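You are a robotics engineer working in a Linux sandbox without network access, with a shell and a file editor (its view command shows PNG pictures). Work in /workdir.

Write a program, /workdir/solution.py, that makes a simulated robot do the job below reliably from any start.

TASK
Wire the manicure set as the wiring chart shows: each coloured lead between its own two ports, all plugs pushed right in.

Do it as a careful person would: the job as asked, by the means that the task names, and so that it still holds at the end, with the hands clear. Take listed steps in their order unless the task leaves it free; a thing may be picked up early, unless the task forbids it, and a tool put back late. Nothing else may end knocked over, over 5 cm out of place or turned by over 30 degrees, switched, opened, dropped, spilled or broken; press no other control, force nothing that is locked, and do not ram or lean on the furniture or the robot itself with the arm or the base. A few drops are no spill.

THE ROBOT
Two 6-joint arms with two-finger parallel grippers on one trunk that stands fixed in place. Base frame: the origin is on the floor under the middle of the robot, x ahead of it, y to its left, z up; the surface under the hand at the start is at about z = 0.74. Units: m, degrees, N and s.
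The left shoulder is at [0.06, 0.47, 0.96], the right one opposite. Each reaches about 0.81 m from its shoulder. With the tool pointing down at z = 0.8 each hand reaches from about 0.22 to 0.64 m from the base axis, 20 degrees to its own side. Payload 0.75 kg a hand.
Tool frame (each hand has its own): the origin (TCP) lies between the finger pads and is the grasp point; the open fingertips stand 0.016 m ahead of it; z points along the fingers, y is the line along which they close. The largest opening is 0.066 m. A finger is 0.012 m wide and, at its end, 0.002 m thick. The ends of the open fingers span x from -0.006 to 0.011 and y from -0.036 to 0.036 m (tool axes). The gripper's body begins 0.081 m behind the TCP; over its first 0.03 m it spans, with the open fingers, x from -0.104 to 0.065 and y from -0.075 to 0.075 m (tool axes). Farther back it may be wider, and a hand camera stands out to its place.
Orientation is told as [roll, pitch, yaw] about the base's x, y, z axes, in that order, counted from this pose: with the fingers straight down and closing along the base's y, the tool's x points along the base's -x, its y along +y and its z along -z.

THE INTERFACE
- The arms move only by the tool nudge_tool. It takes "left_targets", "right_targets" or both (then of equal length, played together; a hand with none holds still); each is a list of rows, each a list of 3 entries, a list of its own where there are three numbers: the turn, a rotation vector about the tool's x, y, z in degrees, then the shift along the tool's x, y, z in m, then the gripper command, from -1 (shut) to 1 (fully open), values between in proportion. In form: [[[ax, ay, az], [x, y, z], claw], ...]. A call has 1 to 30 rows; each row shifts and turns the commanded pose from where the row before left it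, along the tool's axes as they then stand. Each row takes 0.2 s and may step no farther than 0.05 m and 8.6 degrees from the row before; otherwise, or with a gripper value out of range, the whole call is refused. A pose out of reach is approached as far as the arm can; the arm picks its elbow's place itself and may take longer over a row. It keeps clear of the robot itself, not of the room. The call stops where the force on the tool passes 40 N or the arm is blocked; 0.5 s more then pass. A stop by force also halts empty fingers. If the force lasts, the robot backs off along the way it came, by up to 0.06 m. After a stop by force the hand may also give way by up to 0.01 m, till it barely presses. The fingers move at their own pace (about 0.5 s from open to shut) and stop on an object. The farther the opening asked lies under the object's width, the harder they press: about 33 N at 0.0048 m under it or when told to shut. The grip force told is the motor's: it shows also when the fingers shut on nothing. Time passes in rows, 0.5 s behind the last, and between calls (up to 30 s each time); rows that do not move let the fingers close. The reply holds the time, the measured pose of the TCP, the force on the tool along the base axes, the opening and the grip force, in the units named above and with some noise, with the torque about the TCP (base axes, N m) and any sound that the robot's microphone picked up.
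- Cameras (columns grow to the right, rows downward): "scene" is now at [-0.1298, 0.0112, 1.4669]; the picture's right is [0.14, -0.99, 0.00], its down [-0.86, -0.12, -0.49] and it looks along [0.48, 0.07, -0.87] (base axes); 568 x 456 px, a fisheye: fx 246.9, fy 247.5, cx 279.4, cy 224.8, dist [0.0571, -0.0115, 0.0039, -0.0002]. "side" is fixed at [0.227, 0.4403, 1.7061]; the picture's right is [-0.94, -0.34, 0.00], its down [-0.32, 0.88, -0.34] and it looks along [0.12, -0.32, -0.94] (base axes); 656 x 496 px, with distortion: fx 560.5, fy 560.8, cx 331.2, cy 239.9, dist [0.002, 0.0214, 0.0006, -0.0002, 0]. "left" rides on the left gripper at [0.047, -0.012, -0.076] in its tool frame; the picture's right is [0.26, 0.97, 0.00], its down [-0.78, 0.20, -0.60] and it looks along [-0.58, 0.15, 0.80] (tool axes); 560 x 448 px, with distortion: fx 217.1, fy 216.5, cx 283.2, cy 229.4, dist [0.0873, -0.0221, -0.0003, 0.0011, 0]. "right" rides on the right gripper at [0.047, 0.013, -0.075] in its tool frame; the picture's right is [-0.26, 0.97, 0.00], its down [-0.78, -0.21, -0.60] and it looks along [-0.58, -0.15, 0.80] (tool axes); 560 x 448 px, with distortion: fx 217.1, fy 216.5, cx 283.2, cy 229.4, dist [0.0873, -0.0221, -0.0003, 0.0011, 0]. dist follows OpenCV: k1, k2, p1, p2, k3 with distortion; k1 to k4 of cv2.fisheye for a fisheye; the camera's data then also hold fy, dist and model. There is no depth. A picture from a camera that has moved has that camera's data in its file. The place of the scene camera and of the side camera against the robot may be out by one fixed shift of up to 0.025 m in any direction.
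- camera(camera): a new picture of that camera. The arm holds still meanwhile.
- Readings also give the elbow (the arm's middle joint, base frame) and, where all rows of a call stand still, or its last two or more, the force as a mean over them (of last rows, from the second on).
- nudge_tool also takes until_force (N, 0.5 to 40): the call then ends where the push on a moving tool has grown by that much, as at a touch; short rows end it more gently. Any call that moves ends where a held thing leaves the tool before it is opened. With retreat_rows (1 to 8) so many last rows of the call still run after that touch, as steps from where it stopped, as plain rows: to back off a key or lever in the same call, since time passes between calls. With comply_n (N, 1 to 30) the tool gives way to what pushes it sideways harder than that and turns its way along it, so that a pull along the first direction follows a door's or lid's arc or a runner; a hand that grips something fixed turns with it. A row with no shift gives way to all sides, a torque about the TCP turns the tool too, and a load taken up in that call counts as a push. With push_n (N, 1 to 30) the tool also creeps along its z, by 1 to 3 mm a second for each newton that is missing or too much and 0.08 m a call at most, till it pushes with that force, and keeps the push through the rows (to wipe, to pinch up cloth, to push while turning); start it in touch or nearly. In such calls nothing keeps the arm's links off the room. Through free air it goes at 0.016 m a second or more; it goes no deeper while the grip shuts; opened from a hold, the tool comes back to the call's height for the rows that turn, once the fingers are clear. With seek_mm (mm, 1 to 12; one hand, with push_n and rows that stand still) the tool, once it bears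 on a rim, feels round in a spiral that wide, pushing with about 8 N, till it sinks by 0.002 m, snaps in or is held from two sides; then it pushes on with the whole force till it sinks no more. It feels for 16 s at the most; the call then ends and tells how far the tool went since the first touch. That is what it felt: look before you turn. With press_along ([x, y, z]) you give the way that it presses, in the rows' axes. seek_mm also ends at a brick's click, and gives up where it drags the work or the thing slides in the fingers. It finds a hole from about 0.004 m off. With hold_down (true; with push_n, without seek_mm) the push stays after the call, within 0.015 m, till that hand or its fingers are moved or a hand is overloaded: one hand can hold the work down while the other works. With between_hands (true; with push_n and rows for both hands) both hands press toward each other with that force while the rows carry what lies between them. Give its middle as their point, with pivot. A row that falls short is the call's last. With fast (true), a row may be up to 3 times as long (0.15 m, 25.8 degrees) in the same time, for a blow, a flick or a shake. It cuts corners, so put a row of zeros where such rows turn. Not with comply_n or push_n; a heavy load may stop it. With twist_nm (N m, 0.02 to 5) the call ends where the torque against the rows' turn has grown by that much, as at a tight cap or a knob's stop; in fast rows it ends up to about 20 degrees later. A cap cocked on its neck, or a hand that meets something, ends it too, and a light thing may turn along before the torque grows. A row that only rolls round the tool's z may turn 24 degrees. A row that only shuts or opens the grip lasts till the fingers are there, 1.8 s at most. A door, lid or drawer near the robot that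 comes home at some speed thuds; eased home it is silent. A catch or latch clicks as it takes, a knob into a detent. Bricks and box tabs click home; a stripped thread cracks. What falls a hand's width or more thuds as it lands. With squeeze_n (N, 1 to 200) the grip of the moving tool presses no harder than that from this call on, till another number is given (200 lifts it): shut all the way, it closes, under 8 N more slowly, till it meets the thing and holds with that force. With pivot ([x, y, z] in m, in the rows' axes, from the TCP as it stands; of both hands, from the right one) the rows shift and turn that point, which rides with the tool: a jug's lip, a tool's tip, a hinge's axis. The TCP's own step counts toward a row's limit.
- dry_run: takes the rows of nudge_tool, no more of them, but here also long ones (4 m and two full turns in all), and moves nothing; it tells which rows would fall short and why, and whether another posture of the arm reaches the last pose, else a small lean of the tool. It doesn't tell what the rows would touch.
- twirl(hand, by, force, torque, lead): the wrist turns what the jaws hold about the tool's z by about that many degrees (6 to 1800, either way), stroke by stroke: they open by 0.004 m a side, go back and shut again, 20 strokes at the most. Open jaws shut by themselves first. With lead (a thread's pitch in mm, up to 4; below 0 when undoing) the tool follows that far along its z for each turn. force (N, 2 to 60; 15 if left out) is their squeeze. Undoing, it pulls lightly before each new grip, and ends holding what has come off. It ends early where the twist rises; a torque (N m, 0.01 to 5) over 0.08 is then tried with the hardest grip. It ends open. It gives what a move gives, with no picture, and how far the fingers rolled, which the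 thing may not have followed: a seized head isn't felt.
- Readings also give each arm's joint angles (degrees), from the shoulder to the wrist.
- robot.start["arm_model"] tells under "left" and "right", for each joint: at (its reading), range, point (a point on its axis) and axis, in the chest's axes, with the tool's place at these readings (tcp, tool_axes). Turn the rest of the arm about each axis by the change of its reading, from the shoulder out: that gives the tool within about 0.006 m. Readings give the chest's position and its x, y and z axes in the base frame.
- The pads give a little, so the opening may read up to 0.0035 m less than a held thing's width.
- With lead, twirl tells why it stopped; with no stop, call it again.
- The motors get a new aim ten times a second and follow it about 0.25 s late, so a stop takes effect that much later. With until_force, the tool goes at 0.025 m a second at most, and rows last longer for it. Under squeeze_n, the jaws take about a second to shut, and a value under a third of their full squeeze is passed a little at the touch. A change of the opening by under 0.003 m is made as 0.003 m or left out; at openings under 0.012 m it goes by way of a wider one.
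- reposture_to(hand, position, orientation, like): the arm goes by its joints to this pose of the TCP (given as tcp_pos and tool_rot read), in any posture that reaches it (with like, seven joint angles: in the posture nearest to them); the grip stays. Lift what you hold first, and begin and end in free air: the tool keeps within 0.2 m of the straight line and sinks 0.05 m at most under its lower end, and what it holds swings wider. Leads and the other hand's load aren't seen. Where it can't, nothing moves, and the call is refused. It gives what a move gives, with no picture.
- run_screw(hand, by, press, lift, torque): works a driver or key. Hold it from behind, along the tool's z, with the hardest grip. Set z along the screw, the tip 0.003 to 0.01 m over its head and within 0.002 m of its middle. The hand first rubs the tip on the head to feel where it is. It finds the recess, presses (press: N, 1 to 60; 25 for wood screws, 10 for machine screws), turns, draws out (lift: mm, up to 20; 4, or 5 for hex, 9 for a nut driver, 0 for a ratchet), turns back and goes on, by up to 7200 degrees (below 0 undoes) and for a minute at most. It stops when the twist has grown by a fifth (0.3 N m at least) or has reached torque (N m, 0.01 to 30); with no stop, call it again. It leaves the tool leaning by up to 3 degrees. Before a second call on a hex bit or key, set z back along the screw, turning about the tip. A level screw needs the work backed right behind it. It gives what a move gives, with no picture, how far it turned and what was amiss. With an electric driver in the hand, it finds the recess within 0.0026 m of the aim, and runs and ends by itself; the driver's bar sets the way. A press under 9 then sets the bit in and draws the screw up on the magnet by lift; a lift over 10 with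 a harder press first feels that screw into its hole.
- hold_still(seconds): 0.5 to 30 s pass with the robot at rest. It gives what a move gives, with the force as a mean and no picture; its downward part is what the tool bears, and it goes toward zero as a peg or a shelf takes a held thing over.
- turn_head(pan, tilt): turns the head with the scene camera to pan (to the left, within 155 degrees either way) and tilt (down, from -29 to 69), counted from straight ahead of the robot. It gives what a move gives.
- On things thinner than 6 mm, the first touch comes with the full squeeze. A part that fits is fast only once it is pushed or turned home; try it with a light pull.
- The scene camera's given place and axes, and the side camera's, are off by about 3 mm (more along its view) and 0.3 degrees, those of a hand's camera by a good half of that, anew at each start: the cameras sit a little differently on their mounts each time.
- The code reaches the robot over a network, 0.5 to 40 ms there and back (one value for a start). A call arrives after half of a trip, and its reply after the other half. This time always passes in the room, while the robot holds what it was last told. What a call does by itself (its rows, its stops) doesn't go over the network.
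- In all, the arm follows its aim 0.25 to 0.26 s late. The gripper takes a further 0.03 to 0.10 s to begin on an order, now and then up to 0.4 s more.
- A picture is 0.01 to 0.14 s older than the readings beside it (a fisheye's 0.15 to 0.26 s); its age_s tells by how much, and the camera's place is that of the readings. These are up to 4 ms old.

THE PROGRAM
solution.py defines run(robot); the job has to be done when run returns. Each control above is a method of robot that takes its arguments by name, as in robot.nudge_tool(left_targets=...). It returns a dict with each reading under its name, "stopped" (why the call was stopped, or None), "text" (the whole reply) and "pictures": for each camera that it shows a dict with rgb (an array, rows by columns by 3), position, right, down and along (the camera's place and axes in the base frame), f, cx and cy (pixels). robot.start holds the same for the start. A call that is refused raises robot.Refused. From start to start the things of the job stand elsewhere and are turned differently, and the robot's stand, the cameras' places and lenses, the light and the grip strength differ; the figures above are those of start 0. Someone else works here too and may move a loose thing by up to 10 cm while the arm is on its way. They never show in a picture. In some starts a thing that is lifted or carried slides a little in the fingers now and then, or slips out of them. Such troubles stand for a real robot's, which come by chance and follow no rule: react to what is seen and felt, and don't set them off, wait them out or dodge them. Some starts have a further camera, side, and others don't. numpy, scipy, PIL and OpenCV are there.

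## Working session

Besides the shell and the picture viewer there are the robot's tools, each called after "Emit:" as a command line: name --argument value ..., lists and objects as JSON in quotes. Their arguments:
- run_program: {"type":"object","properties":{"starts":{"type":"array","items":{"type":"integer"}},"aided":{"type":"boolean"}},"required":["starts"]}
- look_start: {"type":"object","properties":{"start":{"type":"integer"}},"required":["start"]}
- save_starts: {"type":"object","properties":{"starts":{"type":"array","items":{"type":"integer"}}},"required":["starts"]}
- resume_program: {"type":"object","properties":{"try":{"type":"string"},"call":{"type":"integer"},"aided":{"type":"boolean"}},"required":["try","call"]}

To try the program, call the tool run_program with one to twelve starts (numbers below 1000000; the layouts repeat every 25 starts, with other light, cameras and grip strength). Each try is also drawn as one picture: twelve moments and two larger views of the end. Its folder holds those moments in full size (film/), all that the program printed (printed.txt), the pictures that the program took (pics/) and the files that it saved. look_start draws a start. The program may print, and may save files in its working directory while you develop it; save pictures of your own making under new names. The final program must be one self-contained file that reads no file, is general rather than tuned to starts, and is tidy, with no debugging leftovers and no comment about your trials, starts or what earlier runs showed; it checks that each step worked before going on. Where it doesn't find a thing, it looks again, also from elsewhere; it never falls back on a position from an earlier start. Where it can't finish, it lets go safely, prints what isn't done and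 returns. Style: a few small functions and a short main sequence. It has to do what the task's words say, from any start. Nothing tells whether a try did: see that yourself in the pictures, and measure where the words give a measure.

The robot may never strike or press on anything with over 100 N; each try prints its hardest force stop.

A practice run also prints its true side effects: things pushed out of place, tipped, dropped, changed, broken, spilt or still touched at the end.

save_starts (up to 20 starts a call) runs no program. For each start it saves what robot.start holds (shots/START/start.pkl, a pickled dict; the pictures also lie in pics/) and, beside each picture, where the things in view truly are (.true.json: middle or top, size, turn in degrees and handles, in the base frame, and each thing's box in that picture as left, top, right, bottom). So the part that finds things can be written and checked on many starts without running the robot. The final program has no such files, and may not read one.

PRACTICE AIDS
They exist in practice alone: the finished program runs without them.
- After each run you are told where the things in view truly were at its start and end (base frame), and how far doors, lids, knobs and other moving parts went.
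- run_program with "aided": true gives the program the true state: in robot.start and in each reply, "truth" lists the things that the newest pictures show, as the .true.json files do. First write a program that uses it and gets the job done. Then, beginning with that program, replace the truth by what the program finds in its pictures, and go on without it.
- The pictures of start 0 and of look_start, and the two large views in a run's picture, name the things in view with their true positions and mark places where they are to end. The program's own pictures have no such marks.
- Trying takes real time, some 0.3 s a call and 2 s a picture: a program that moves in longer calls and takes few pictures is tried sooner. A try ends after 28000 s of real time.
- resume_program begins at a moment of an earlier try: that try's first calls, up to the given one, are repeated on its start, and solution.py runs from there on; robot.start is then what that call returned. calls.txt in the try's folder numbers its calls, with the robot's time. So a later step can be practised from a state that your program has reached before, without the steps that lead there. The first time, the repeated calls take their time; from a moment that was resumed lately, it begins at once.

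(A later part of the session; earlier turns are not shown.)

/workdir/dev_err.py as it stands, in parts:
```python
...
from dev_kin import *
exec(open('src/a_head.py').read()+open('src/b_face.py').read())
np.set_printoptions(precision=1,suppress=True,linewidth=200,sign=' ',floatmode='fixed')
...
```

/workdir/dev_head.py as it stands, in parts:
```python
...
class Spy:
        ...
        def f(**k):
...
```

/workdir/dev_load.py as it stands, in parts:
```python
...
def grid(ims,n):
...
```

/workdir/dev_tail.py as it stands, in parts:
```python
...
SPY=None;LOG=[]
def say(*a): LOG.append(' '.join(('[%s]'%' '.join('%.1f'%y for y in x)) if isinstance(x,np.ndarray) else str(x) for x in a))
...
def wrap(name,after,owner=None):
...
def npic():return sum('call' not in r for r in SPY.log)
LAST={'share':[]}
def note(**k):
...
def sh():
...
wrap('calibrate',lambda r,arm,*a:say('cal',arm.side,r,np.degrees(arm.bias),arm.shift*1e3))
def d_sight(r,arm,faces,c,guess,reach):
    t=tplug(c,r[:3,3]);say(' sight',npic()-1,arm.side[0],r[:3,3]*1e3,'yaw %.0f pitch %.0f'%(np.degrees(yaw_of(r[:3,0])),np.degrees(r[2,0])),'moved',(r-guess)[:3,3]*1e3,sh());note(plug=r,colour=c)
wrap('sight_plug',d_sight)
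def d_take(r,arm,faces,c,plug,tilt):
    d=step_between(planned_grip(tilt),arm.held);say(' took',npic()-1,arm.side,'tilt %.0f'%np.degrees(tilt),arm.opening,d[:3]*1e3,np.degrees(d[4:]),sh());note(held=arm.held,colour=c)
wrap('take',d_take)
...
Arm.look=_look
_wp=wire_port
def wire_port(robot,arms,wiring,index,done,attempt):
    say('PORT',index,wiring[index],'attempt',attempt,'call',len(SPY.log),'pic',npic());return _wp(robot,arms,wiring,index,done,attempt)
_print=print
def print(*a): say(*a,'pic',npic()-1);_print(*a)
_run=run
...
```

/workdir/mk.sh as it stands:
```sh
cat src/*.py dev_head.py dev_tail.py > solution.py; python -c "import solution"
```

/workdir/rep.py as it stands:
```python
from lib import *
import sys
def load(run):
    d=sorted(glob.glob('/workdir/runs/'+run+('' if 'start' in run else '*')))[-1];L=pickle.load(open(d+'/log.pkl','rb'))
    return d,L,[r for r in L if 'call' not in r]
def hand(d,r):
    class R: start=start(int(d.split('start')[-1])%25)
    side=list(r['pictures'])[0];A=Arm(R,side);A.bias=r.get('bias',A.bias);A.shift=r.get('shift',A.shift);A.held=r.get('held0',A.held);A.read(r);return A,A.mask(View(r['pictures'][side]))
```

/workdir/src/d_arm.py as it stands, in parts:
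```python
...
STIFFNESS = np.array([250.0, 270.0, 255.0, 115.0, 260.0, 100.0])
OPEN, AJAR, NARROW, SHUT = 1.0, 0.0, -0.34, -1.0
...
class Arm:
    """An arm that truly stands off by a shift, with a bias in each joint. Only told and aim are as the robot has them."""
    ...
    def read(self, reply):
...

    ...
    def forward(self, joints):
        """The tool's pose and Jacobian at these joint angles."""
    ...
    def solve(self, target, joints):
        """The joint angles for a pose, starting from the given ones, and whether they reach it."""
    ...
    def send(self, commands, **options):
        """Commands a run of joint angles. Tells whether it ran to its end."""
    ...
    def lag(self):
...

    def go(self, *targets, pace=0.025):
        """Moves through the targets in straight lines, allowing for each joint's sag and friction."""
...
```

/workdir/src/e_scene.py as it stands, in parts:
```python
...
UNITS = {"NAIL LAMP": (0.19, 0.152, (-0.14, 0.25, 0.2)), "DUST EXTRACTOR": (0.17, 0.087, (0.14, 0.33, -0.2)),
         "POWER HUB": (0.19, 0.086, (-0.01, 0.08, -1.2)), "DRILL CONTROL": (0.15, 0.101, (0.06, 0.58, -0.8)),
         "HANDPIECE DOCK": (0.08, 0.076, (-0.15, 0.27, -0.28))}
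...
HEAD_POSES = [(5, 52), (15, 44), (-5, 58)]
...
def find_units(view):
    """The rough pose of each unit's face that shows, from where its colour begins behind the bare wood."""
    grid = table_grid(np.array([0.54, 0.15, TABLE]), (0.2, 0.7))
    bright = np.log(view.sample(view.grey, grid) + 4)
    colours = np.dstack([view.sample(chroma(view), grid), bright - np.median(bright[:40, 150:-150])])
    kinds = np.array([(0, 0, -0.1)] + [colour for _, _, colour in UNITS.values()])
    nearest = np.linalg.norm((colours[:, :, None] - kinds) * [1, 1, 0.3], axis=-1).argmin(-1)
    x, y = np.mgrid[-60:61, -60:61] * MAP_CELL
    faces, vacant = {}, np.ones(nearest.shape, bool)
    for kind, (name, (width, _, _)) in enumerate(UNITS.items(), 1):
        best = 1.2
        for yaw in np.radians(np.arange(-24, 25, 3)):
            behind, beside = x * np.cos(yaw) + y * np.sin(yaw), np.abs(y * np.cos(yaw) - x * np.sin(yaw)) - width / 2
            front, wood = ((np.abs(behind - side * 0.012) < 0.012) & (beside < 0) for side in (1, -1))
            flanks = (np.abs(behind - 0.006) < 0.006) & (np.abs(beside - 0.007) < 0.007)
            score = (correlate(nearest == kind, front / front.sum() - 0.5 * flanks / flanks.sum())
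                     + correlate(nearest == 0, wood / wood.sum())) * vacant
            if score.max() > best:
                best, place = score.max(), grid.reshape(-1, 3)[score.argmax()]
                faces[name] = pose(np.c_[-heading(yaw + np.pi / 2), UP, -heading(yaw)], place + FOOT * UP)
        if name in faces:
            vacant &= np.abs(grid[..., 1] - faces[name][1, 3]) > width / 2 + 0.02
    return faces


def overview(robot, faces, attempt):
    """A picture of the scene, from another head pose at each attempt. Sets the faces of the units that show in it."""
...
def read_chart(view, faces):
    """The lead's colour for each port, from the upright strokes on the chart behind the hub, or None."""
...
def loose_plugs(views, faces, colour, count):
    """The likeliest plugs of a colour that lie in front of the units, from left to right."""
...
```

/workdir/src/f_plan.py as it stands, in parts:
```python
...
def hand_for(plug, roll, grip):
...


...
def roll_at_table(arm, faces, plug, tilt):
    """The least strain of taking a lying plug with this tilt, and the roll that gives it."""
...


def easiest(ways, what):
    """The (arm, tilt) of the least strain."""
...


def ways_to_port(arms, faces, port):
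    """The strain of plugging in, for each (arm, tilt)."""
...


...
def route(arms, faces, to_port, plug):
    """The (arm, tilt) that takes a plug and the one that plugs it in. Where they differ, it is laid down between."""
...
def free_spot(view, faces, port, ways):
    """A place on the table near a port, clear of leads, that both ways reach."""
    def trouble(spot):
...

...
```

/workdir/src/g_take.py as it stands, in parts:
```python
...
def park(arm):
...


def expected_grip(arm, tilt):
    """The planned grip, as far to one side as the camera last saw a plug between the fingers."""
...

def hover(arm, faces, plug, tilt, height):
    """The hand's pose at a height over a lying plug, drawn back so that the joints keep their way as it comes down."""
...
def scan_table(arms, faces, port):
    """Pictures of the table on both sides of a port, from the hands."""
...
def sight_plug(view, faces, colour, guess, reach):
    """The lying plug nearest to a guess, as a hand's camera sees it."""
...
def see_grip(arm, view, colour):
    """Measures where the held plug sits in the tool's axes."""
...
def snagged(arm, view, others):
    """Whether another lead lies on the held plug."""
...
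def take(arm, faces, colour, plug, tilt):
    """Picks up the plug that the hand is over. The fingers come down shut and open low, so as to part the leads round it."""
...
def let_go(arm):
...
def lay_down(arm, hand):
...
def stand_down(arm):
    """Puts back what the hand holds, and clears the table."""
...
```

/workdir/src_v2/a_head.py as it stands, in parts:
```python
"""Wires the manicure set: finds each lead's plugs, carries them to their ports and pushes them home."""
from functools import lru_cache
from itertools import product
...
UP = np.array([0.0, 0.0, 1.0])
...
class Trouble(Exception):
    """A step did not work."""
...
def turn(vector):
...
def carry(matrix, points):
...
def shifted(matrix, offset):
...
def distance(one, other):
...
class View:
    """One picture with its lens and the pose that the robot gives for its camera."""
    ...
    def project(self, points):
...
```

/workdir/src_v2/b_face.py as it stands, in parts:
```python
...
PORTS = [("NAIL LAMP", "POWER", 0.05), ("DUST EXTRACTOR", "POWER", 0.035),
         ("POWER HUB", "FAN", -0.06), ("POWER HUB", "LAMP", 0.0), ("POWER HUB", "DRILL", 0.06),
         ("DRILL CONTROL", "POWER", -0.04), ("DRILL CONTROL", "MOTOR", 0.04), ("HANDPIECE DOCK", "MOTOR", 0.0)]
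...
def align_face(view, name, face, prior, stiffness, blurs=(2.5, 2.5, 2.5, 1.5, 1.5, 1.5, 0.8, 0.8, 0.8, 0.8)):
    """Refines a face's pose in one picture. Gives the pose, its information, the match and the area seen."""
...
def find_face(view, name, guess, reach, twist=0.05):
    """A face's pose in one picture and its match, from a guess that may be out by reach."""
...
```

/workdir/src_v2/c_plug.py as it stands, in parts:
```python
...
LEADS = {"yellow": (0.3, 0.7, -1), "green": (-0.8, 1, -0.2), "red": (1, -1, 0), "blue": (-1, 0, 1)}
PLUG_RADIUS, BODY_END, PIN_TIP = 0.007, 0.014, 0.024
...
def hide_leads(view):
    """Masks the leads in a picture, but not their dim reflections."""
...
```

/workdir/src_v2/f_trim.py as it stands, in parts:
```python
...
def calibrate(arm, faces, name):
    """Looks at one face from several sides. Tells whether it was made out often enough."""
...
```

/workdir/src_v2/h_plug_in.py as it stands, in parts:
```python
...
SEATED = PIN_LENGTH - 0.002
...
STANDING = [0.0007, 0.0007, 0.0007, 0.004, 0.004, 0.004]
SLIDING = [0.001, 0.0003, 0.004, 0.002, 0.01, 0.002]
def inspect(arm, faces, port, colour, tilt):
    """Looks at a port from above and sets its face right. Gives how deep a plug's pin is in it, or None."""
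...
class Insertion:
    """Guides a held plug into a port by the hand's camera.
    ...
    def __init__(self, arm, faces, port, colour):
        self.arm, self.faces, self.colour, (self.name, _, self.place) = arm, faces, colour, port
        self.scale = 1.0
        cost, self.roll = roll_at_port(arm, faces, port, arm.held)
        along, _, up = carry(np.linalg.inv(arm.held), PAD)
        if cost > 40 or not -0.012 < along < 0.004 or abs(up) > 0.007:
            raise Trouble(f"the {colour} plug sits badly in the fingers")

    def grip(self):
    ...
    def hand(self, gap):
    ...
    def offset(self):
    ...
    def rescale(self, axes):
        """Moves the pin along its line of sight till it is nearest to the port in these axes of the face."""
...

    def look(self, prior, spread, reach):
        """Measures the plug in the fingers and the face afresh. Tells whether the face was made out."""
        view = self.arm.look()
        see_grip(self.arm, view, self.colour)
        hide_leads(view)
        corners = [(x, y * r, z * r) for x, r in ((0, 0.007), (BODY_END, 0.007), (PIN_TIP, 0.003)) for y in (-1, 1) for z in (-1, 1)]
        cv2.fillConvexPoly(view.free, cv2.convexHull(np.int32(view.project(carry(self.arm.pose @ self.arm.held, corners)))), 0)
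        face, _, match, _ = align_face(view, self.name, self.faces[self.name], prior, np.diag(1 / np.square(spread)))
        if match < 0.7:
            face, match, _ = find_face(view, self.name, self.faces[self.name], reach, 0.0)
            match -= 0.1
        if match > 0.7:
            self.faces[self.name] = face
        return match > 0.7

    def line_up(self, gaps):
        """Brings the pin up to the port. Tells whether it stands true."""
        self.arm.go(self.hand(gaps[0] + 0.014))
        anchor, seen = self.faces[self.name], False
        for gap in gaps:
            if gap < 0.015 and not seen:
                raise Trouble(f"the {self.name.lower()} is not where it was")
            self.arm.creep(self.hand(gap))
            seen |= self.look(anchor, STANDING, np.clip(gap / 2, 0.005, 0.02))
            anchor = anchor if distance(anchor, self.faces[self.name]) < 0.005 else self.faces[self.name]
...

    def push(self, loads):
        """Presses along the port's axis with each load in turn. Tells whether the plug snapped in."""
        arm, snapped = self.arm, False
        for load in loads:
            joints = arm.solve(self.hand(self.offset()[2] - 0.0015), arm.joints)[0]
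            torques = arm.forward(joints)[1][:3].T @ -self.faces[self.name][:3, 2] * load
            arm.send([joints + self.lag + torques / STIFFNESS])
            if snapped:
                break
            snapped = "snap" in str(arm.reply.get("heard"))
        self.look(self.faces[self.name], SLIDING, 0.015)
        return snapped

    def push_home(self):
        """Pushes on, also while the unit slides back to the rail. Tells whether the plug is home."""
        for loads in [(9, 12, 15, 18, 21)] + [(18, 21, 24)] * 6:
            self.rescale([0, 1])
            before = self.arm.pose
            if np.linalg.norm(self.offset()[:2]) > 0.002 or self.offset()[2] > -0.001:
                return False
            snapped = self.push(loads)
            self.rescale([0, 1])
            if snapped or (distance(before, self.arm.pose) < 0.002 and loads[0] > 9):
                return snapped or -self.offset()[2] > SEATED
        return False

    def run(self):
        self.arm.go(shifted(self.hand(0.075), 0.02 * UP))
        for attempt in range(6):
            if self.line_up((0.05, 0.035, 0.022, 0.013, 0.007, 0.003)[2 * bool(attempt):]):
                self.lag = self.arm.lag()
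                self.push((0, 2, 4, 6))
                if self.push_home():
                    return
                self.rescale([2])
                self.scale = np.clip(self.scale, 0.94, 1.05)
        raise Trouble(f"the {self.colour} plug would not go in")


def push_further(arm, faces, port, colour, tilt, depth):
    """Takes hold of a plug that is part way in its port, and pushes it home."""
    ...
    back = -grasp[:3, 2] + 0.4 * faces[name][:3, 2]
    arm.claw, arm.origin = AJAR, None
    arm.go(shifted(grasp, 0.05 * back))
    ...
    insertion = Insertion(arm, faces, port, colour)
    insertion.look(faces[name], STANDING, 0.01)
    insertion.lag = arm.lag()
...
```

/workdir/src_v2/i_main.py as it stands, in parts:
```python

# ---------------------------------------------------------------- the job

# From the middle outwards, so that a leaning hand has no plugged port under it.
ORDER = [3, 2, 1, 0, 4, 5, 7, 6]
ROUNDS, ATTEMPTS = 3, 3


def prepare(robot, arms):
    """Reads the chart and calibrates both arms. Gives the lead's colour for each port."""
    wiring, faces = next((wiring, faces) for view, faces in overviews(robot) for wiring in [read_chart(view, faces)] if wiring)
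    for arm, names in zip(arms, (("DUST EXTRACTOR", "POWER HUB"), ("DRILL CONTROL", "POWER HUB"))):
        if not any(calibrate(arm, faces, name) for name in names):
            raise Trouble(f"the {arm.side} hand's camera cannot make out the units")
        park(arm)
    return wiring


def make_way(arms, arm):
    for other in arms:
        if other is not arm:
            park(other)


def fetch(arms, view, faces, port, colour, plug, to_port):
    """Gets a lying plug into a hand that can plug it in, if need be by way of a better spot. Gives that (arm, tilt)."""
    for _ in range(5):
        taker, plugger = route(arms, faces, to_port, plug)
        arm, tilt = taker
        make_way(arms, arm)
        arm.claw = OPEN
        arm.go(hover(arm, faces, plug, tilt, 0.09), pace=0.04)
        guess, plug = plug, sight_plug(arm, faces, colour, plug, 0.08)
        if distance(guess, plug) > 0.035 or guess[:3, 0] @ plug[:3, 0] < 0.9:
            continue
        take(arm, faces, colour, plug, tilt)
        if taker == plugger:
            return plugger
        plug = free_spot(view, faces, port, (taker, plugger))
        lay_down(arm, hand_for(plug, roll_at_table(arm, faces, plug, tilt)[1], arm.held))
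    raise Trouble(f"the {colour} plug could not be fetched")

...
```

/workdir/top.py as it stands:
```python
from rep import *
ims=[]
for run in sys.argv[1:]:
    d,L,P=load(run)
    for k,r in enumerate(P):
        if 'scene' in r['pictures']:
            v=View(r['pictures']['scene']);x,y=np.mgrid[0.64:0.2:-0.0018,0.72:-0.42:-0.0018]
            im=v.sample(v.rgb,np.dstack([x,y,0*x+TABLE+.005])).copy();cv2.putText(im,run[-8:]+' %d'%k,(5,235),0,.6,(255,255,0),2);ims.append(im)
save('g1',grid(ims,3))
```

```bash
cd /workdir && cat > ed.py <<'E'
def sub(f,a,b,n=1):
    s=open('/workdir/src/'+f).read();assert s.count(a)>=1,(f,a);open('/workdir/src/'+f,'w').write(s.replace(a,b) if n==0 else s.replace(a,b,n))
def between(f,a,b,new):
    s=open('/workdir/src/'+f).read();i=s.index(a);j=s.index(b,i) if b else len(s);open('/workdir/src/'+f,'w').write(s[:i]+new+s[j:])
E
python - <<'E'
from ed import *
sub('e_scene.py','''        if name in faces:
            vacant &= np.abs(grid[..., 1] - faces[name][1, 3]) > width / 2 + 0.02
''','''        if name in faces:
            vacant &= grid[..., 1] < faces[name][1, 3] - width / 2
''')
sub('e_scene.py','''"""The rough pose of each unit's face that shows, from where its colour begins behind the bare wood."""''','''"""The rough pose of each unit's face that shows, from left to right, from where its colour begins behind the bare wood."""''')
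between('h_plug_in.py','    def look(self','    def line_up','''    def look(self, priors, spread, reach):
        """Measures the plug in the fingers and the face afresh. Tells whether the face was made out."""
        view = self.arm.look()
        see_grip(self.arm, view, self.colour)
        hide_leads(view)
        corners = [(x, y * r, z * r) for x, r in ((0, 0.007), (BODY_END, 0.007), (PIN_TIP, 0.003)) for y in (-1, 1) for z in (-1, 1)]
        cv2.fillConvexPoly(view.free, cv2.convexHull(np.int32(view.project(carry(self.arm.pose @ self.arm.held, corners)))), 0)
        fits = [align_face(view, self.name, start, prior, np.diag(1 / np.square(spread))) for start, prior in priors]
        face, _, match, _ = max(fits, key=lambda fit: fit[2])
        if match < 0.7:
            found, score, _ = find_face(view, self.name, priors[0][0], reach, 0.0)
            face, match = (found, score) if score > max(0.75, match + 0.1) else (face, match)
        self.faces[self.name] = face if match > 0.55 else priors[0][0]
        return match > 0.55

''')
sub('h_plug_in.py','seen |= self.look(anchor, STANDING,','seen |= self.look([(self.faces[self.name], anchor)], STANDING,')
between('h_plug_in.py','    def push(self','def push_further','''    def push(self, loads):
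        """Presses along the port's axis with each load in turn. Tells whether the plug snapped in, and whether it was seen."""
        arm, face, snapped = self.arm, self.faces[self.name], False
        tip = carry(arm.pose @ self.grip(), [PIN_TIP, 0, 0])
        for load in loads:
            joints = arm.solve(self.hand(self.offset()[2] - 0.0015), arm.joints)[0]
            torques = arm.forward(joints)[1][:3].T @ -face[:3, 2] * load
            arm.send([joints + self.lag + torques / STIFFNESS])
            if snapped:
                break
            snapped = "snap" in str(arm.reply.get("heard"))
        travel = carry(arm.pose @ self.grip(), [PIN_TIP, 0, 0]) - tip
        return snapped, self.look([(shifted(face, share * travel),) * 2 for share in (0.5, 1, 0)], SLIDING, 0.015)

    def entered(self):
        """Whether the pin, as it was last seen, is in the port's mouth."""
        self.rescale([0, 1])
        return np.linalg.norm(self.offset()[:2]) < 0.002 and self.offset()[2] < -0.001

    def push_home(self):
        """Pushes on, also while the unit slides back to the rail. Tells whether the plug is home."""
        for loads in [(9, 12, 15, 18, 21)] + [(18, 21, 24)] * 6:
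            before = self.arm.pose
            snapped, seen = self.push(loads)
            if snapped or (seen and not self.entered()):
                return snapped
            if distance(before, self.arm.pose) < 0.002 and loads[0] > 9:
                return seen and -self.offset()[2] > SEATED
        return False

    def run(self):
        if not self.arm.go(shifted(self.hand(0.075), 0.02 * UP)):
            raise Trouble(f"the {self.colour} plug did not get to its port")
        for attempt in range(6):
            if self.line_up((0.05, 0.035, 0.022, 0.013, 0.007, 0.003)[2 * bool(attempt):]):
                self.lag, scale = self.arm.lag(), self.scale
                if self.push((0, 2, 4, 6))[1] and not self.entered():
                    self.rescale([2])
                    self.scale = np.clip(self.scale, scale - 0.03, scale + 0.03)
                elif self.push_home():
                    return
        raise Trouble(f"the {self.colour} plug would not go in")


''')
sub('h_plug_in.py','self.scale = 1.0','self.scale = 0.99')
sub('h_plug_in.py','insertion.look(faces[name], STANDING, 0.01)','insertion.look([(faces[name],) * 2], STANDING, 0.01)')
sub('h_plug_in.py','''    arm.claw, arm.origin = AJAR, None''','''    arm.claw, arm.origin = NARROW, None''')
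open('src/i_main.py','w').write('''

# ---------------------------------------------------------------- the job

# The ports in the order in which they are wired, where nothing speaks against it.
ORDER = [6, 7, 5, 4, 3, 2, 1, 0]
STEPS, ATTEMPTS = 30, 8


def read_bench(robot, faces):
    """Finds the units and reads the chart. Gives the lead's colour for each port."""
    for attempt in range(2 * len(HEAD_POSES)):
        view = overview(robot, faces, attempt)
        wiring = len(faces) == len(UNITS) and read_chart(view, faces)
        if wiring:
            return wiring
    raise Trouble("the units or the chart cannot be made out")


def prepare(robot, arms, faces):
    """Reads the bench and calibrates both arms. Gives the lead's colour for each port."""
    wiring = read_bench(robot, faces)
    for arm, names in zip(arms, (("DUST EXTRACTOR", "POWER HUB"), ("DRILL CONTROL", "POWER HUB"))):
        if not any(calibrate(arm, faces, name) for name in names):
            raise Trouble(f"the {arm.side} hand's camera cannot make out the units")
        park(arm)
    return wiring


def make_way(arms, arm):
    for other in arms:
        if other is not arm:
            park(other)


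def fetch(arms, view, faces, port, colour, plug, to_port):
    """Gets a lying plug into a hand that can plug it in, if need be by way of a better spot. Gives that (arm, tilt)."""
    for _ in range(5):
        taker, plugger = route(arms, faces, to_port, plug)
        arm, tilt = taker
        make_way(arms, arm)
        arm.claw = OPEN
        arm.go(hover(arm, faces, plug, tilt, 0.09), pace=0.04)
        guess, plug = plug, sight_plug(arm.look(), faces, colour, plug, 0.08)
        if distance(guess, plug) > 0.035 or guess[:3, 0] @ plug[:3, 0] < 0.9:
            continue
        take(arm, faces, colour, plug, tilt)
        if taker == plugger:
            return plugger
        plug = free_spot(view, faces, port, (taker, plugger))
        lay_down(arm, hand_for(plug, roll_at_table(arm, faces, plug, tilt)[1], arm.held))
    raise Trouble(f"the {colour} plug could not be fetched")


def wire_port(arms, view, faces, port, colour, plug):
    """Sees to it that one port has its plug, right in."""
    to_port = ways_to_port(arms, faces, port)
    arm, tilt = easiest(to_port, "port") if plug is None else route(arms, faces, to_port, plug)[1]
    depth = inspect(arm, faces, port, colour, tilt)
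    if depth is None:
        if plug is None:
            raise Trouble(f"there is no loose {colour} plug in sight")
        arm, tilt = fetch(arms, view, faces, port, colour, plug, to_port)
        Insertion(arm, faces, port, colour).run()
    elif depth < SEATED:
        push_further(arm, faces, port, colour, tilt, depth)
    else:
        return
    let_go(arm)
    if (inspect(arm, faces, port, colour, tilt) or 0) < SEATED:
        raise Trouble(f"the {colour} plug is not right in")


def allot(views, faces, wiring, ports):
    """A loose plug for each of these ports, as far as they are seen: of a lead's two, the left one for the left port."""
    plugs = {}
    for colour in LEADS:
        own = sorted(index for index in ports if wiring[index] == colour)
        found = loose_plugs(views, faces, colour, len(own)) if own else []
        plugs.update(zip(own, found * 2))
    return plugs


def covers_plug(faces, plugs, index):
    """Whether a cable that hangs from this port would lie on the plug for another."""
    name, _, place = PORTS[index]
    others = [carry(np.linalg.inv(faces[name]), plug[:3, 3]) for other, plug in plugs.items() if other != index]
    return any(abs(across - place) < 0.03 and out < 0.2 for across, _, out in others)


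def wire_next(robot, arms, faces, wiring, todo, tries):
    """Wires the port that is in the least trouble, and strikes it off."""
    view = overview(robot, faces, min(tries[index] for index in todo))
    plugs = allot([view], faces, wiring, todo)
    index = min(todo, key=lambda index: (tries[index], index not in plugs, covers_plug(faces, plugs, index)))
    tries[index] += 1
    if tries[index] % 3 == 0 or index not in plugs:
        plugs = allot(scan_table(arms, faces, PORTS[index]), faces, wiring, todo)
    wire_port(arms, view, faces, PORTS[index], wiring[index], plugs.get(index))
    todo.remove(index)


def unwired_ports(robot, arms, faces, wiring):
    """Looks at every port. Gives those that are not seen to have their plug right in."""
    overview(robot, faces, 0)
    todo = list(ORDER)
    for index, port in enumerate(PORTS):
        with suppress(Trouble):
            arm, tilt = easiest(ways_to_port(arms, faces, port), "port")
            make_way(arms, arm)
            if (inspect(arm, faces, port, wiring[index], tilt) or 0) >= SEATED:
                todo.remove(index)
    return todo


def tried(step, robot, arms, *arguments):
    """Runs a step and clears the table after it. Gives its result, or None after trouble."""
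    try:
        return step(robot, arms, *arguments)
    except (Trouble, robot.Refused) as trouble:
        print("Trouble:", trouble)
        return None
    finally:
        for arm in arms:
            stand_down(arm)


def run(robot):
    arms, faces, todo, tries = [Arm(robot, "left"), Arm(robot, "right")], {}, list(ORDER), [0] * len(PORTS)
    for arm in arms:
        park(arm)
    wiring = tried(prepare, robot, arms, faces)
    for _ in range(STEPS if wiring else 0):
        tried(wire_next, robot, arms, faces, wiring, todo, tries)
        if not todo:
            todo = tried(unwired_ports, robot, arms, faces, wiring)
            todo = list(ORDER) if todo is None else todo
        if all(tries[index] >= ATTEMPTS for index in todo):
            break
    print("Not wired: " + ", ".join(" ".join(PORTS[index][:2]) for index in todo) if todo else "All plugs are in.")
''')
sub('a_head.py','from functools','from contextlib import suppress\nfrom functools')
s=open('dev_tail.py').read()
s=s.replace("def d_sight(r,arm,faces,c,guess,reach):","def d_sight(r,view,faces,c,guess,reach):").replace("npic()-1,arm.side[0],r[:3,3]*1e3","npic()-1,r[:3,3]*1e3")
a=s.index('_wp=wire_port');b=s.index('_print=print')
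s=s[:a]+'''_wp=wire_port
def wire_port(arms,view,faces,port,colour,plug):
    say('PORT',PORTS.index(port),colour,'call',len(SPY.log),'pic',npic());return _wp(arms,view,faces,port,colour,plug)
wrap('close_on',lambda r,arm,*a:LAST.update(closed=arm.pose))
'''+s[b:]
s=s.replace("np.degrees(d[4:]),sh())","np.degrees(d[4:]),sh(),'off',carry(np.linalg.inv(LAST['plug']),carry(LAST['closed'],expected_grip(arm,tilt)[:3,3]))*1e3)").replace("note(plug=r,colour=c)","note(plug=r,colour=c);LAST['plug']=r")
open('dev_tail.py','w').write(s)
E
sh mk.sh && python - <<'E'
from rep import *
d,L,P=load('019_start0')
for k in (128,144):print([(n,f[:2,3].round(2)) for n,f in find_units(View(P[k]['pictures']['scene'])).items()])
for k in (71,96,112,132):
    A,v=hand(d,P[k]);print(k,snagged(A,v,set(LEADS)-{P[k]['colour']}))
E
```

```text
[('NAIL LAMP', array([0.5 , 0.55])), ('DUST EXTRACTOR', array([0.49, 0.34])), ('POWER HUB', array([0.49, 0.07])), ('DRILL CONTROL', array([ 0.47, -0.13])), ('HANDPIECE DOCK', array([ 0.53, -0.28]))]
[('NAIL LAMP', array([0.5 , 0.55])), ('DUST EXTRACTOR', array([0.49, 0.34])), ('POWER HUB', array([0.49, 0.07])), ('DRILL CONTROL', array([ 0.47, -0.09])), ('HANDPIECE DOCK', array([ 0.49, -0.2 ]))]
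71 False
96 False
112 True
132 False
```

```bash
cd /workdir && python - <<'E'
from ed import *
between('h_plug_in.py','    def entered(self','    def push_home','''    def entered(self):
        """Whether the pin, as it was last seen, is in the port's mouth. If not, it is taken to rest on the face."""
        scale = self.scale
        self.rescale([0, 1])
        if np.linalg.norm(self.offset()[:2]) < 0.002 and self.offset()[2] < -0.001:
            return True
        self.rescale([2])
        self.scale = np.clip(self.scale, scale - 0.03, scale + 0.03)
        return False

''')
between('h_plug_in.py','                self.lag, scale','        raise Trouble(f"the {self.colour} plug would not','''                self.lag = self.arm.lag()
                _, seen = self.push((0, 2, 4, 6))
                if (not seen or self.entered()) and self.push_home():
                    return
''')
E
sh mk.sh
```

```text
(no output)
```

Emit:
run_program --starts '[0,2,3,12]' --aided true

```text
start 0: the program ran to its end; ended at 653 s after 629 calls; force stops 2, the hardest at 40 N; side effects: none; picture: runs/020_start0/film.png
truly, at the start (base frame, m): yellow lead middle [0.272, 0.302, 0.742]; yellow plug middle [0.393, 0.478, 0.747], turned -87.0 degrees; yellow plug middle [0.41, 0.139, 0.747], turned -87.0 degrees; blue lead middle [0.311, 0.393, 0.743]; blue plug middle [0.425, 0.401, 0.747], turned -124.0 degrees; blue plug middle [0.348, 0.285, 0.747], turned -124.0 degrees; green lead middle [0.311, 0.019, 0.743]; green plug middle [0.417, 0.061, 0.747], turned -97.0 degrees; green plug middle [0.402, -0.048, 0.747], turned -97.0 degrees; red lead middle [0.284, -0.07, 0.744]; red plug middle [0.371, 0.008, 0.747], turned -75.0 degrees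; red plug middle [0.389, -0.104, 0.747], turned -75.0 degrees; drill control middle [0.534, -0.078, 0.79], turned -89.0 degrees; power hub middle [0.545, 0.121, 0.783], turned -90.0 degrees; dust extractor middle [0.554, 0.336, 0.784], turned -89.0 degrees; handpiece dock middle [0.53, -0.226, 0.848], turned -86.0 degrees
truly, at the end (base frame, m): yellow lead middle [0.34, 0.303, 0.753]; yellow plug middle [0.467, 0.485, 0.78], turned -90.0 degrees; yellow plug middle [0.463, 0.119, 0.78], turned -90.0 degrees; blue lead middle [0.375, 0.239, 0.762]; blue plug middle [0.466, 0.3, 0.78], turned -89.0 degrees; blue plug middle [0.463, 0.179, 0.78], turned -89.0 degrees; green lead middle [0.424, -0.106, 0.779]; green plug middle [0.465, -0.117, 0.78], turned -91.0 degrees; green plug middle [0.466, -0.217, 0.78], turned -96.0 degrees; red lead middle [0.41, -0.026, 0.785]; red plug middle [0.463, 0.059, 0.78], turned 91.0 degrees; red plug middle [0.467, -0.038, 0.78], turned 91.0 degrees; nail lamp middle [0.556, 0.535, 0.816], turned -90.0 degrees; dust extractor middle [0.555, 0.336, 0.784], turned -89.0 degrees; handpiece dock middle [0.556, -0.22, 0.848], turned -90.0 degrees
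Trouble: the red plug is not in the fingers
Trouble: the red plug would not go in
All plugs are in.
cpu 125 tries 11

start 2: the program ran to its end; ended at 607 s after 535 calls; force stops 10, the hardest at 40 N; side effects: none; picture: runs/020_start2/film.png
truly, at the start (base frame, m): yellow lead middle [0.301, 0.222, 0.742]; yellow plug middle [0.39, 0.416, 0.747], turned -78.0 degrees; yellow plug middle [0.464, 0.084, 0.747], turned -78.0 degrees; blue lead middle [0.373, 0.244, 0.743]; blue plug middle [0.461, 0.318, 0.747], turned -88.0 degrees; blue plug middle [0.466, 0.178, 0.747], turned -88.0 degrees; green lead middle [0.294, 0.085, 0.744]; green plug middle [0.396, 0.134, 0.747], turned -93.0 degrees; green plug middle [0.39, 0.025, 0.747], turned -93.0 degrees; red lead middle [0.345, -0.146, 0.743]; red plug middle [0.42, -0.061, 0.747], turned -70.0 degrees; red plug middle [0.457, -0.165, 0.747], turned -70.0 degrees; drill control middle [0.605, -0.135, 0.79], turned -90.0 degrees; power hub middle [0.605, 0.065, 0.783], turned -90.0 degrees; handpiece dock middle [0.601, -0.283, 0.848], turned -94.0 degrees
truly, at the end (base frame, m): yellow lead middle [0.394, 0.242, 0.753]; yellow plug middle [0.517, 0.435, 0.78], turned -90.0 degrees; yellow plug middle [0.516, 0.064, 0.78], turned -90.0 degrees; blue lead middle [0.424, 0.172, 0.761]; blue plug middle [0.513, 0.231, 0.78], turned -84.0 degrees; blue plug middle [0.516, 0.124, 0.78], turned -90.0 degrees; green lead middle [0.418, -0.22, 0.76]; green plug middle [0.517, -0.175, 0.78], turned -90.0 degrees; green plug middle [0.514, -0.277, 0.78], turned -94.0 degrees; red lead middle [0.419, -0.048, 0.76]; red plug middle [0.516, 0.003, 0.78], turned -86.0 degrees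; red plug middle [0.517, -0.095, 0.78], turned -89.0 degrees; nail lamp middle [0.606, 0.485, 0.816], turned -90.0 degrees; handpiece dock middle [0.603, -0.284, 0.848], turned -94.0 degrees; dust extractor middle [0.598, 0.275, 0.784], turned -84.0 degrees
Trouble: the green plug sits badly in the fingers
Trouble: another lead came up with the green plug
All plugs are in.
cpu 121 tries 11

start 3: the program ran to its end; ended at 1097 s after 789 calls; force stops 3, the hardest at 40 N; side effects: none; picture: runs/020_start3/film.png
truly, at the start (base frame, m): yellow lead middle [0.281, 0.339, 0.742]; yellow plug middle [0.452, 0.467, 0.747], turned -106.0 degrees; yellow plug middle [0.359, 0.14, 0.747], turned -106.0 degrees; blue lead middle [0.343, 0.363, 0.743]; blue plug middle [0.454, 0.391, 0.747], turned -113.0 degrees; blue plug middle [0.399, 0.263, 0.747], turned -113.0 degrees; green lead middle [0.345, 0.077, 0.743]; green plug middle [0.457, 0.091, 0.747], turned -112.0 degrees; green plug middle [0.417, -0.011, 0.747], turned -112.0 degrees; red lead middle [0.311, -0.068, 0.743]; red plug middle [0.424, -0.071, 0.747], turned -120.0 degrees; red plug middle [0.369, -0.165, 0.747], turned -120.0 degrees; drill control middle [0.595, -0.085, 0.79], turned -96.0 degrees; power hub middle [0.597, 0.11, 0.783], turned -88.0 degrees; handpiece dock middle [0.576, -0.231, 0.848], turned -92.0 degrees; dust extractor middle [0.59, 0.316, 0.784], turned -87.0 degrees
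truly, at the end (base frame, m): yellow lead middle [0.392, 0.288, 0.753]; yellow plug middle [0.514, 0.486, 0.78], turned -86.0 degrees; yellow plug middle [0.514, 0.106, 0.78], turned -89.0 degrees; blue lead middle [0.423, 0.213, 0.762]; blue plug middle [0.513, 0.166, 0.78], turned -87.0 degrees; green lead middle [0.434, -0.203, 0.813]; green plug middle [0.516, -0.128, 0.78], turned -90.0 degrees; green plug middle [0.497, -0.231, 0.78], turned 89.0 degrees; red lead middle [0.419, 0.0, 0.76]; red plug middle [0.516, 0.047, 0.78], turned -91.0 degrees; red plug middle [0.517, -0.048, 0.78], turned -90.0 degrees; nail lamp middle [0.6, 0.541, 0.816], turned -86.0 degrees; dust extractor middle [0.598, 0.316, 0.784], turned -84.0 degrees; handpiece dock middle [0.587, -0.232, 0.848], turned -91.0 degrees
Trouble: the yellow plug did not get to its port
Trouble: the power hub is not where it seemed to be
Trouble: the power hub is not where it seemed to be
Trouble: the dust extractor is not where it seemed to be
Trouble: the power hub is not where it seemed to be
Trouble: the power hub is not where it seemed to be
Trouble: the power hub is not where it seemed to be
Trouble: the dust extractor is not where it seemed to be
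Trouble: the power hub is not where it seemed to be
Trouble: the power hub is not where it seemed to be
Trouble: the dust extractor is not where it seemed to be
Trouble: the power hub is not where it seemed to be
Trouble: the power hub is not where it seemed to be
Trouble: the power hub is not where it seemed to be
Trouble: the dust extractor is not where it seemed to be
Trouble: the power hub is not where it seemed to be
Trouble: the power hub is not where it seemed to be
Trouble: the power hub is not where it seemed to be
Trouble: the dust extractor is not where it seemed to be
Trouble: the power hub is not where it seemed to be
Trouble: the power hub is not where it seemed to be
Trouble: the power hub is not where it seemed to be
Not wired: POWER HUB DRILL, POWER HUB LAMP, POWER HUB FAN, DUST EXTRACTOR POWER
cpu 446 tries 30

start 12: the program ran to its end; ended at 725 s after 735 calls; force stops 32, the hardest at 46 N; side effects: none; picture: runs/020_start12/film.png
truly, at the start (base frame, m): yellow lead middle [0.374, 0.391, 0.742]; yellow plug middle [0.489, 0.567, 0.747], turned -86.0 degrees; yellow plug middle [0.511, 0.227, 0.747], turned -87.0 degrees; blue lead middle [0.351, 0.336, 0.746]; blue plug middle [0.417, 0.431, 0.747], turned -70.0 degrees; blue plug middle [0.456, 0.304, 0.747], turned -69.0 degrees; green lead middle [0.351, 0.035, 0.744]; green plug middle [0.423, 0.124, 0.747], turned -68.0 degrees; green plug middle [0.463, 0.021, 0.747], turned -68.0 degrees; red lead middle [0.404, 0.043, 0.743]; red plug middle [0.512, 0.076, 0.747], turned -102.0 degrees; red plug middle [0.489, -0.031, 0.747], turned -102.0 degrees; drill control middle [0.651, -0.043, 0.79], turned -90.0 degrees; power hub middle [0.655, 0.165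, 0.783], turned -90.0 degrees; nail lamp middle [0.636, 0.575, 0.816], turned -87.0 degrees; handpiece dock middle [0.641, -0.201, 0.848], turned -98.0 degrees
truly, at the end (base frame, m): yellow lead middle [0.434, 0.338, 0.754]; yellow plug middle [0.559, 0.515, 0.78], turned -87.0 degrees; yellow plug middle [0.566, 0.164, 0.78], turned -90.0 degrees; blue lead middle [0.477, 0.28, 0.76]; blue plug middle [0.566, 0.224, 0.78], turned -90.0 degrees; green lead middle [0.497, -0.17, 0.8]; green plug middle [0.566, -0.082, 0.78], turned -90.0 degrees; green plug middle [0.561, -0.19, 0.779], turned 81.0 degrees; red lead middle [0.469, 0.051, 0.761]; red plug middle [0.567, 0.104, 0.78], turned -90.0 degrees; red plug middle [0.566, -0.001, 0.78], turned -94.0 degrees; nail lamp middle [0.643, 0.573, 0.816], turned -84.0 degrees; dust extractor middle [0.656, 0.375, 0.784], turned -90.0 degrees
Trouble: the red plug would not go in
Trouble: the fingers did not close on the red plug
Trouble: the red plug would not go in
All plugs are in.
cpu 124 tries 11
```

```bash
cd /workdir && python top.py 020_start0 020_start2 && cp v/g1.png v/g2.png; cat > brief.py <<'E'
import sys,re,glob
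# compact log: one line for each port that went smoothly, details for the others
full='-v' in sys.argv
for d in [a for a in sys.argv[1:] if a!='-v']:
  for run in sorted(glob.glob('/workdir/runs/'+d+('' if 'start' in d else '_*'))):
    T=open(run+'/dev.txt').read();print('==',run[14:])
    for B in re.split(r'\n(?=PORT)',T):
        L=B.split('\n')
        if not L[0].startswith('PORT'):
            print('\n'.join(l[:150] for l in L if not l.startswith('chart')));continue
        took=[l for l in L if l.startswith(' took')];homes=[l for l in L if l.startswith('  home')];lined=[l for l in L if l.startswith('  lined')]
        ins=[re.search(r'depth (\S+)',l).group(1) for l in L if l.startswith(' inspect')]
        tr=[l for l in L if l.startswith(('Trouble','Traceback','devfail'))]
        pose=[re.search(r'r-?\d+ e\d+ w\d+',l).group(0) for l in L if l.startswith('  look')]
        print(L[0][5:],'|',' '.join(l.split()[2][0]+l.split()[4] for l in took),pose[-1:] and pose[-1],'lined',''.join(l.split()[1][0] for l in lined),'push',sum(l.startswith('  push') for l in L),'stops',B.count('stopped in'),'snap' if 'snap' in B else '','POP' if 'pop' in B else '',' '.join(ins),*tr)
E
python brief.py 020
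```

```text
== 020_start0
cal left True [-0.0 0.1 -0.4 2.3 -2.2 -1.8] [6.9 16.7 1.0]
cal right True [-0.1 0.2 -0.1 -0.5 -0.9 0.6] [13.6 0.6 0.9]
7 green call 28 pic 12 | r18 r0 e109 w25 lined T push 5 stops 0 snap  None 9.9
3 yellow call 86 pic 29 | l18 r-0 e81 w47 lined T push 2 stops 0 snap  None 9.9
2 blue call 131 pic 43 | l12 r-0 e92 w41 lined T push 2 stops 0 snap  None 9.7
1 blue call 177 pic 57 | l18 r10 e106 w37 lined T push 2 stops 1 snap  None 9.8
0 yellow call 223 pic 71 | l12 r10 e113 w34 lined T push 2 stops 1 snap  None 10.2
6 green call 269 pic 85 | r18 r0 e87 w43 lined T push 2 stops 0 snap  None 10.2
4 red call 315 pic 99 | r24 r30 e64 w26 lined T push 2 stops 0 snap  None 9.6
5 red call 361 pic 113 | r18 r20 e83 w29 lined T push 3 stops 0   None Trouble: the red plug is not in the fingers pic 126
5 red call 415 pic 128 | r18 r20 e64 w55 lined FTTTFT push 4 stops 0   None Trouble: the red plug would not go in pic 161
5 red call 528 pic 167 | r18 r20 e81 w29 lined T push 2 stops 0 snap  None 10.1 10.3 10.1 9.4 9.7 9.2 9.9 8.4 None
7 green call 606 pic 194 |  [] lined  push 0 stops 0   9.4 10.1 9.6 9.4 9.7 9.5 9.8 8.4 9.2
== 020_start12
cal left True [-0.0 0.1 -0.1 -2.1 -0.1 2.7] [11.8 9.4 1.0]
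cal right True [0.0 0.3 0.7 -1.5 0.3 0.4] [14.2 12.6 8.5]
6 green call 26 pic 11 | l12 r18 r20 e66 w36 lined T push 2 stops 1 snap  None 10.8
7 green call 90 pic 28 | r18 r10 e79 w39 lined TFT push 3 stops 0 snap  None 8.2
5 red call 159 pic 51 | r18 r40 e31 w66 lined TTTFTF push 8 stops 7   None Trouble: the red plug would not go in pic 88
4 red call 278 pic 90 | l18 r-30 e73 w30 lined T push 2 stops 1 snap  None 9.8
3 yellow call 324 pic 104 | l18 r-20 e78 w34 lined T push 2 stops 2 snap  None 9.6
2 blue call 370 pic 118 | l18 r-10 e85 w33 lined T push 2 stops 1 snap  None 8.7
1 blue call 415 pic 132 | l18 r-0 e91 w36 lined T push 2 stops 0 snap  None 10.1
0 yellow call 460 pic 146 | l18 r10 e97 w35 lined T push 2 stops 0 snap  None 9.9
5 red call 504 pic 160 |  [] lined  push 0 stops 0   None Trouble: the fingers did not close on the red plug pic 162
5 red call 533 pic 168 | r18 r40 e36 w60 lined TTTFTT push 11 stops 15   None Trouble: the red plug would not go in pic 208
5 red call 667 pic 210 | l24 r-30 e47 w37 lined T push 3 stops 5 snap  None 9.7 9.9 9.5 9.0 9.5 9.8 9.3 9.9 8.3
== 020_start2
cal left True [-0.1 0.1 -0.2 -0.7 -2.9 2.5] [13.2 1.8 -0.5]
cal right True [-0.1 -0.0 0.6 2.2 1.0 -0.4] [33.9 -9.3 9.0]
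7 green call 28 pic 12 | r18 r0 e101 w32 lined T push 2 stops 1 snap  None 9.7
5 red call 75 pic 26 | r18 r10 e75 w41 lined T push 2 stops 1 snap  None 10.2
6 green call 121 pic 40 | r18 [] lined  push 0 stops 0   None Trouble: the green plug sits badly in the fingers pic 43
3 yellow call 143 pic 45 | l24 r-20 e74 w30 lined T push 2 stops 2 snap  None 10.0
2 blue call 189 pic 59 | l18 r-10 e76 w40 lined T push 2 stops 1 snap  None 9.8
4 red call 235 pic 73 | r24 r20 e61 w35 lined T push 3 stops 1 snap  None 9.1
1 blue call 284 pic 88 | l18 r-0 e90 w39 lined T push 3 stops 1 snap  None 10.4
0 yellow call 333 pic 103 | l18 r10 e102 w37 lined T push 2 stops 1 snap  None 9.9
6 green call 379 pic 117 |  [] lined  push 0 stops 0   None Trouble: another lead came up with the green plug pic 120
6 green call 413 pic 126 | r18 r0 e89 w35 lined T push 2 stops 1 snap  None 10.3 10.0 9.7 9.9 10.1 8.0 9.8 10.3 9.8
4 red call 491 pic 153 |  r20 e61 w34 lined  push 2 stops 1   7.9 9.1 10.0 10.4 9.6 10.1 9.3 9.9 10.5 9.6
== 020_start3
cal left True [-0.0 0.1 0.0 -1.2 0.3 2.7] [14.0 5.8 3.2]
cal right True [0.0 0.3 -0.1 -1.9 -1.6 1.5] [7.1 9.0 2.6]
6 green call 28 pic 12 | l12 r24 r10 e86 w30 lined T push 3 stops 0 snap  None 10.5
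7 green call 95 pic 30 | r18 r0 e96 w37 lined T push 2 stops 0 snap  None 9.9
4 red call 141 pic 44 | l24 r-20 e75 w27 lined T push 3 stops 0 snap  None 9.3
5 red call 191 pic 59 | r18 r20 e70 w35 lined T push 2 stops 1 snap  None 10.1
3 yellow call 237 pic 73 | l18 r-10 e75 w41 lined T push 2 stops 1 snap  None 9.8
2 blue call 283 pic 87 | l12 r-10 e85 w39 lined T push 2 stops 0 snap  None 9.5
1 blue call 329 pic 101 | l18 r-0 e101 w32 lined T push 3 stops 0 snap  None 10.8
0 yellow call 378 pic 116 | l30 [] lined  push 0 stops 1   None Trouble: the yellow plug did not get to its port pic 119Traceback (most recent call last):
  File "/workdir/brief.py", line 14, in <module>
    pose=[re.search(r'r-?\d+ e\d+ w\d+',l).group(0) for l in L if l.startswith('  look')]
          ^^^^^^^^^^^^^^^^^^^^^^^^^^^^^^^^^^^^^^
AttributeError: 'NoneType' object has no attribute 'group'
```

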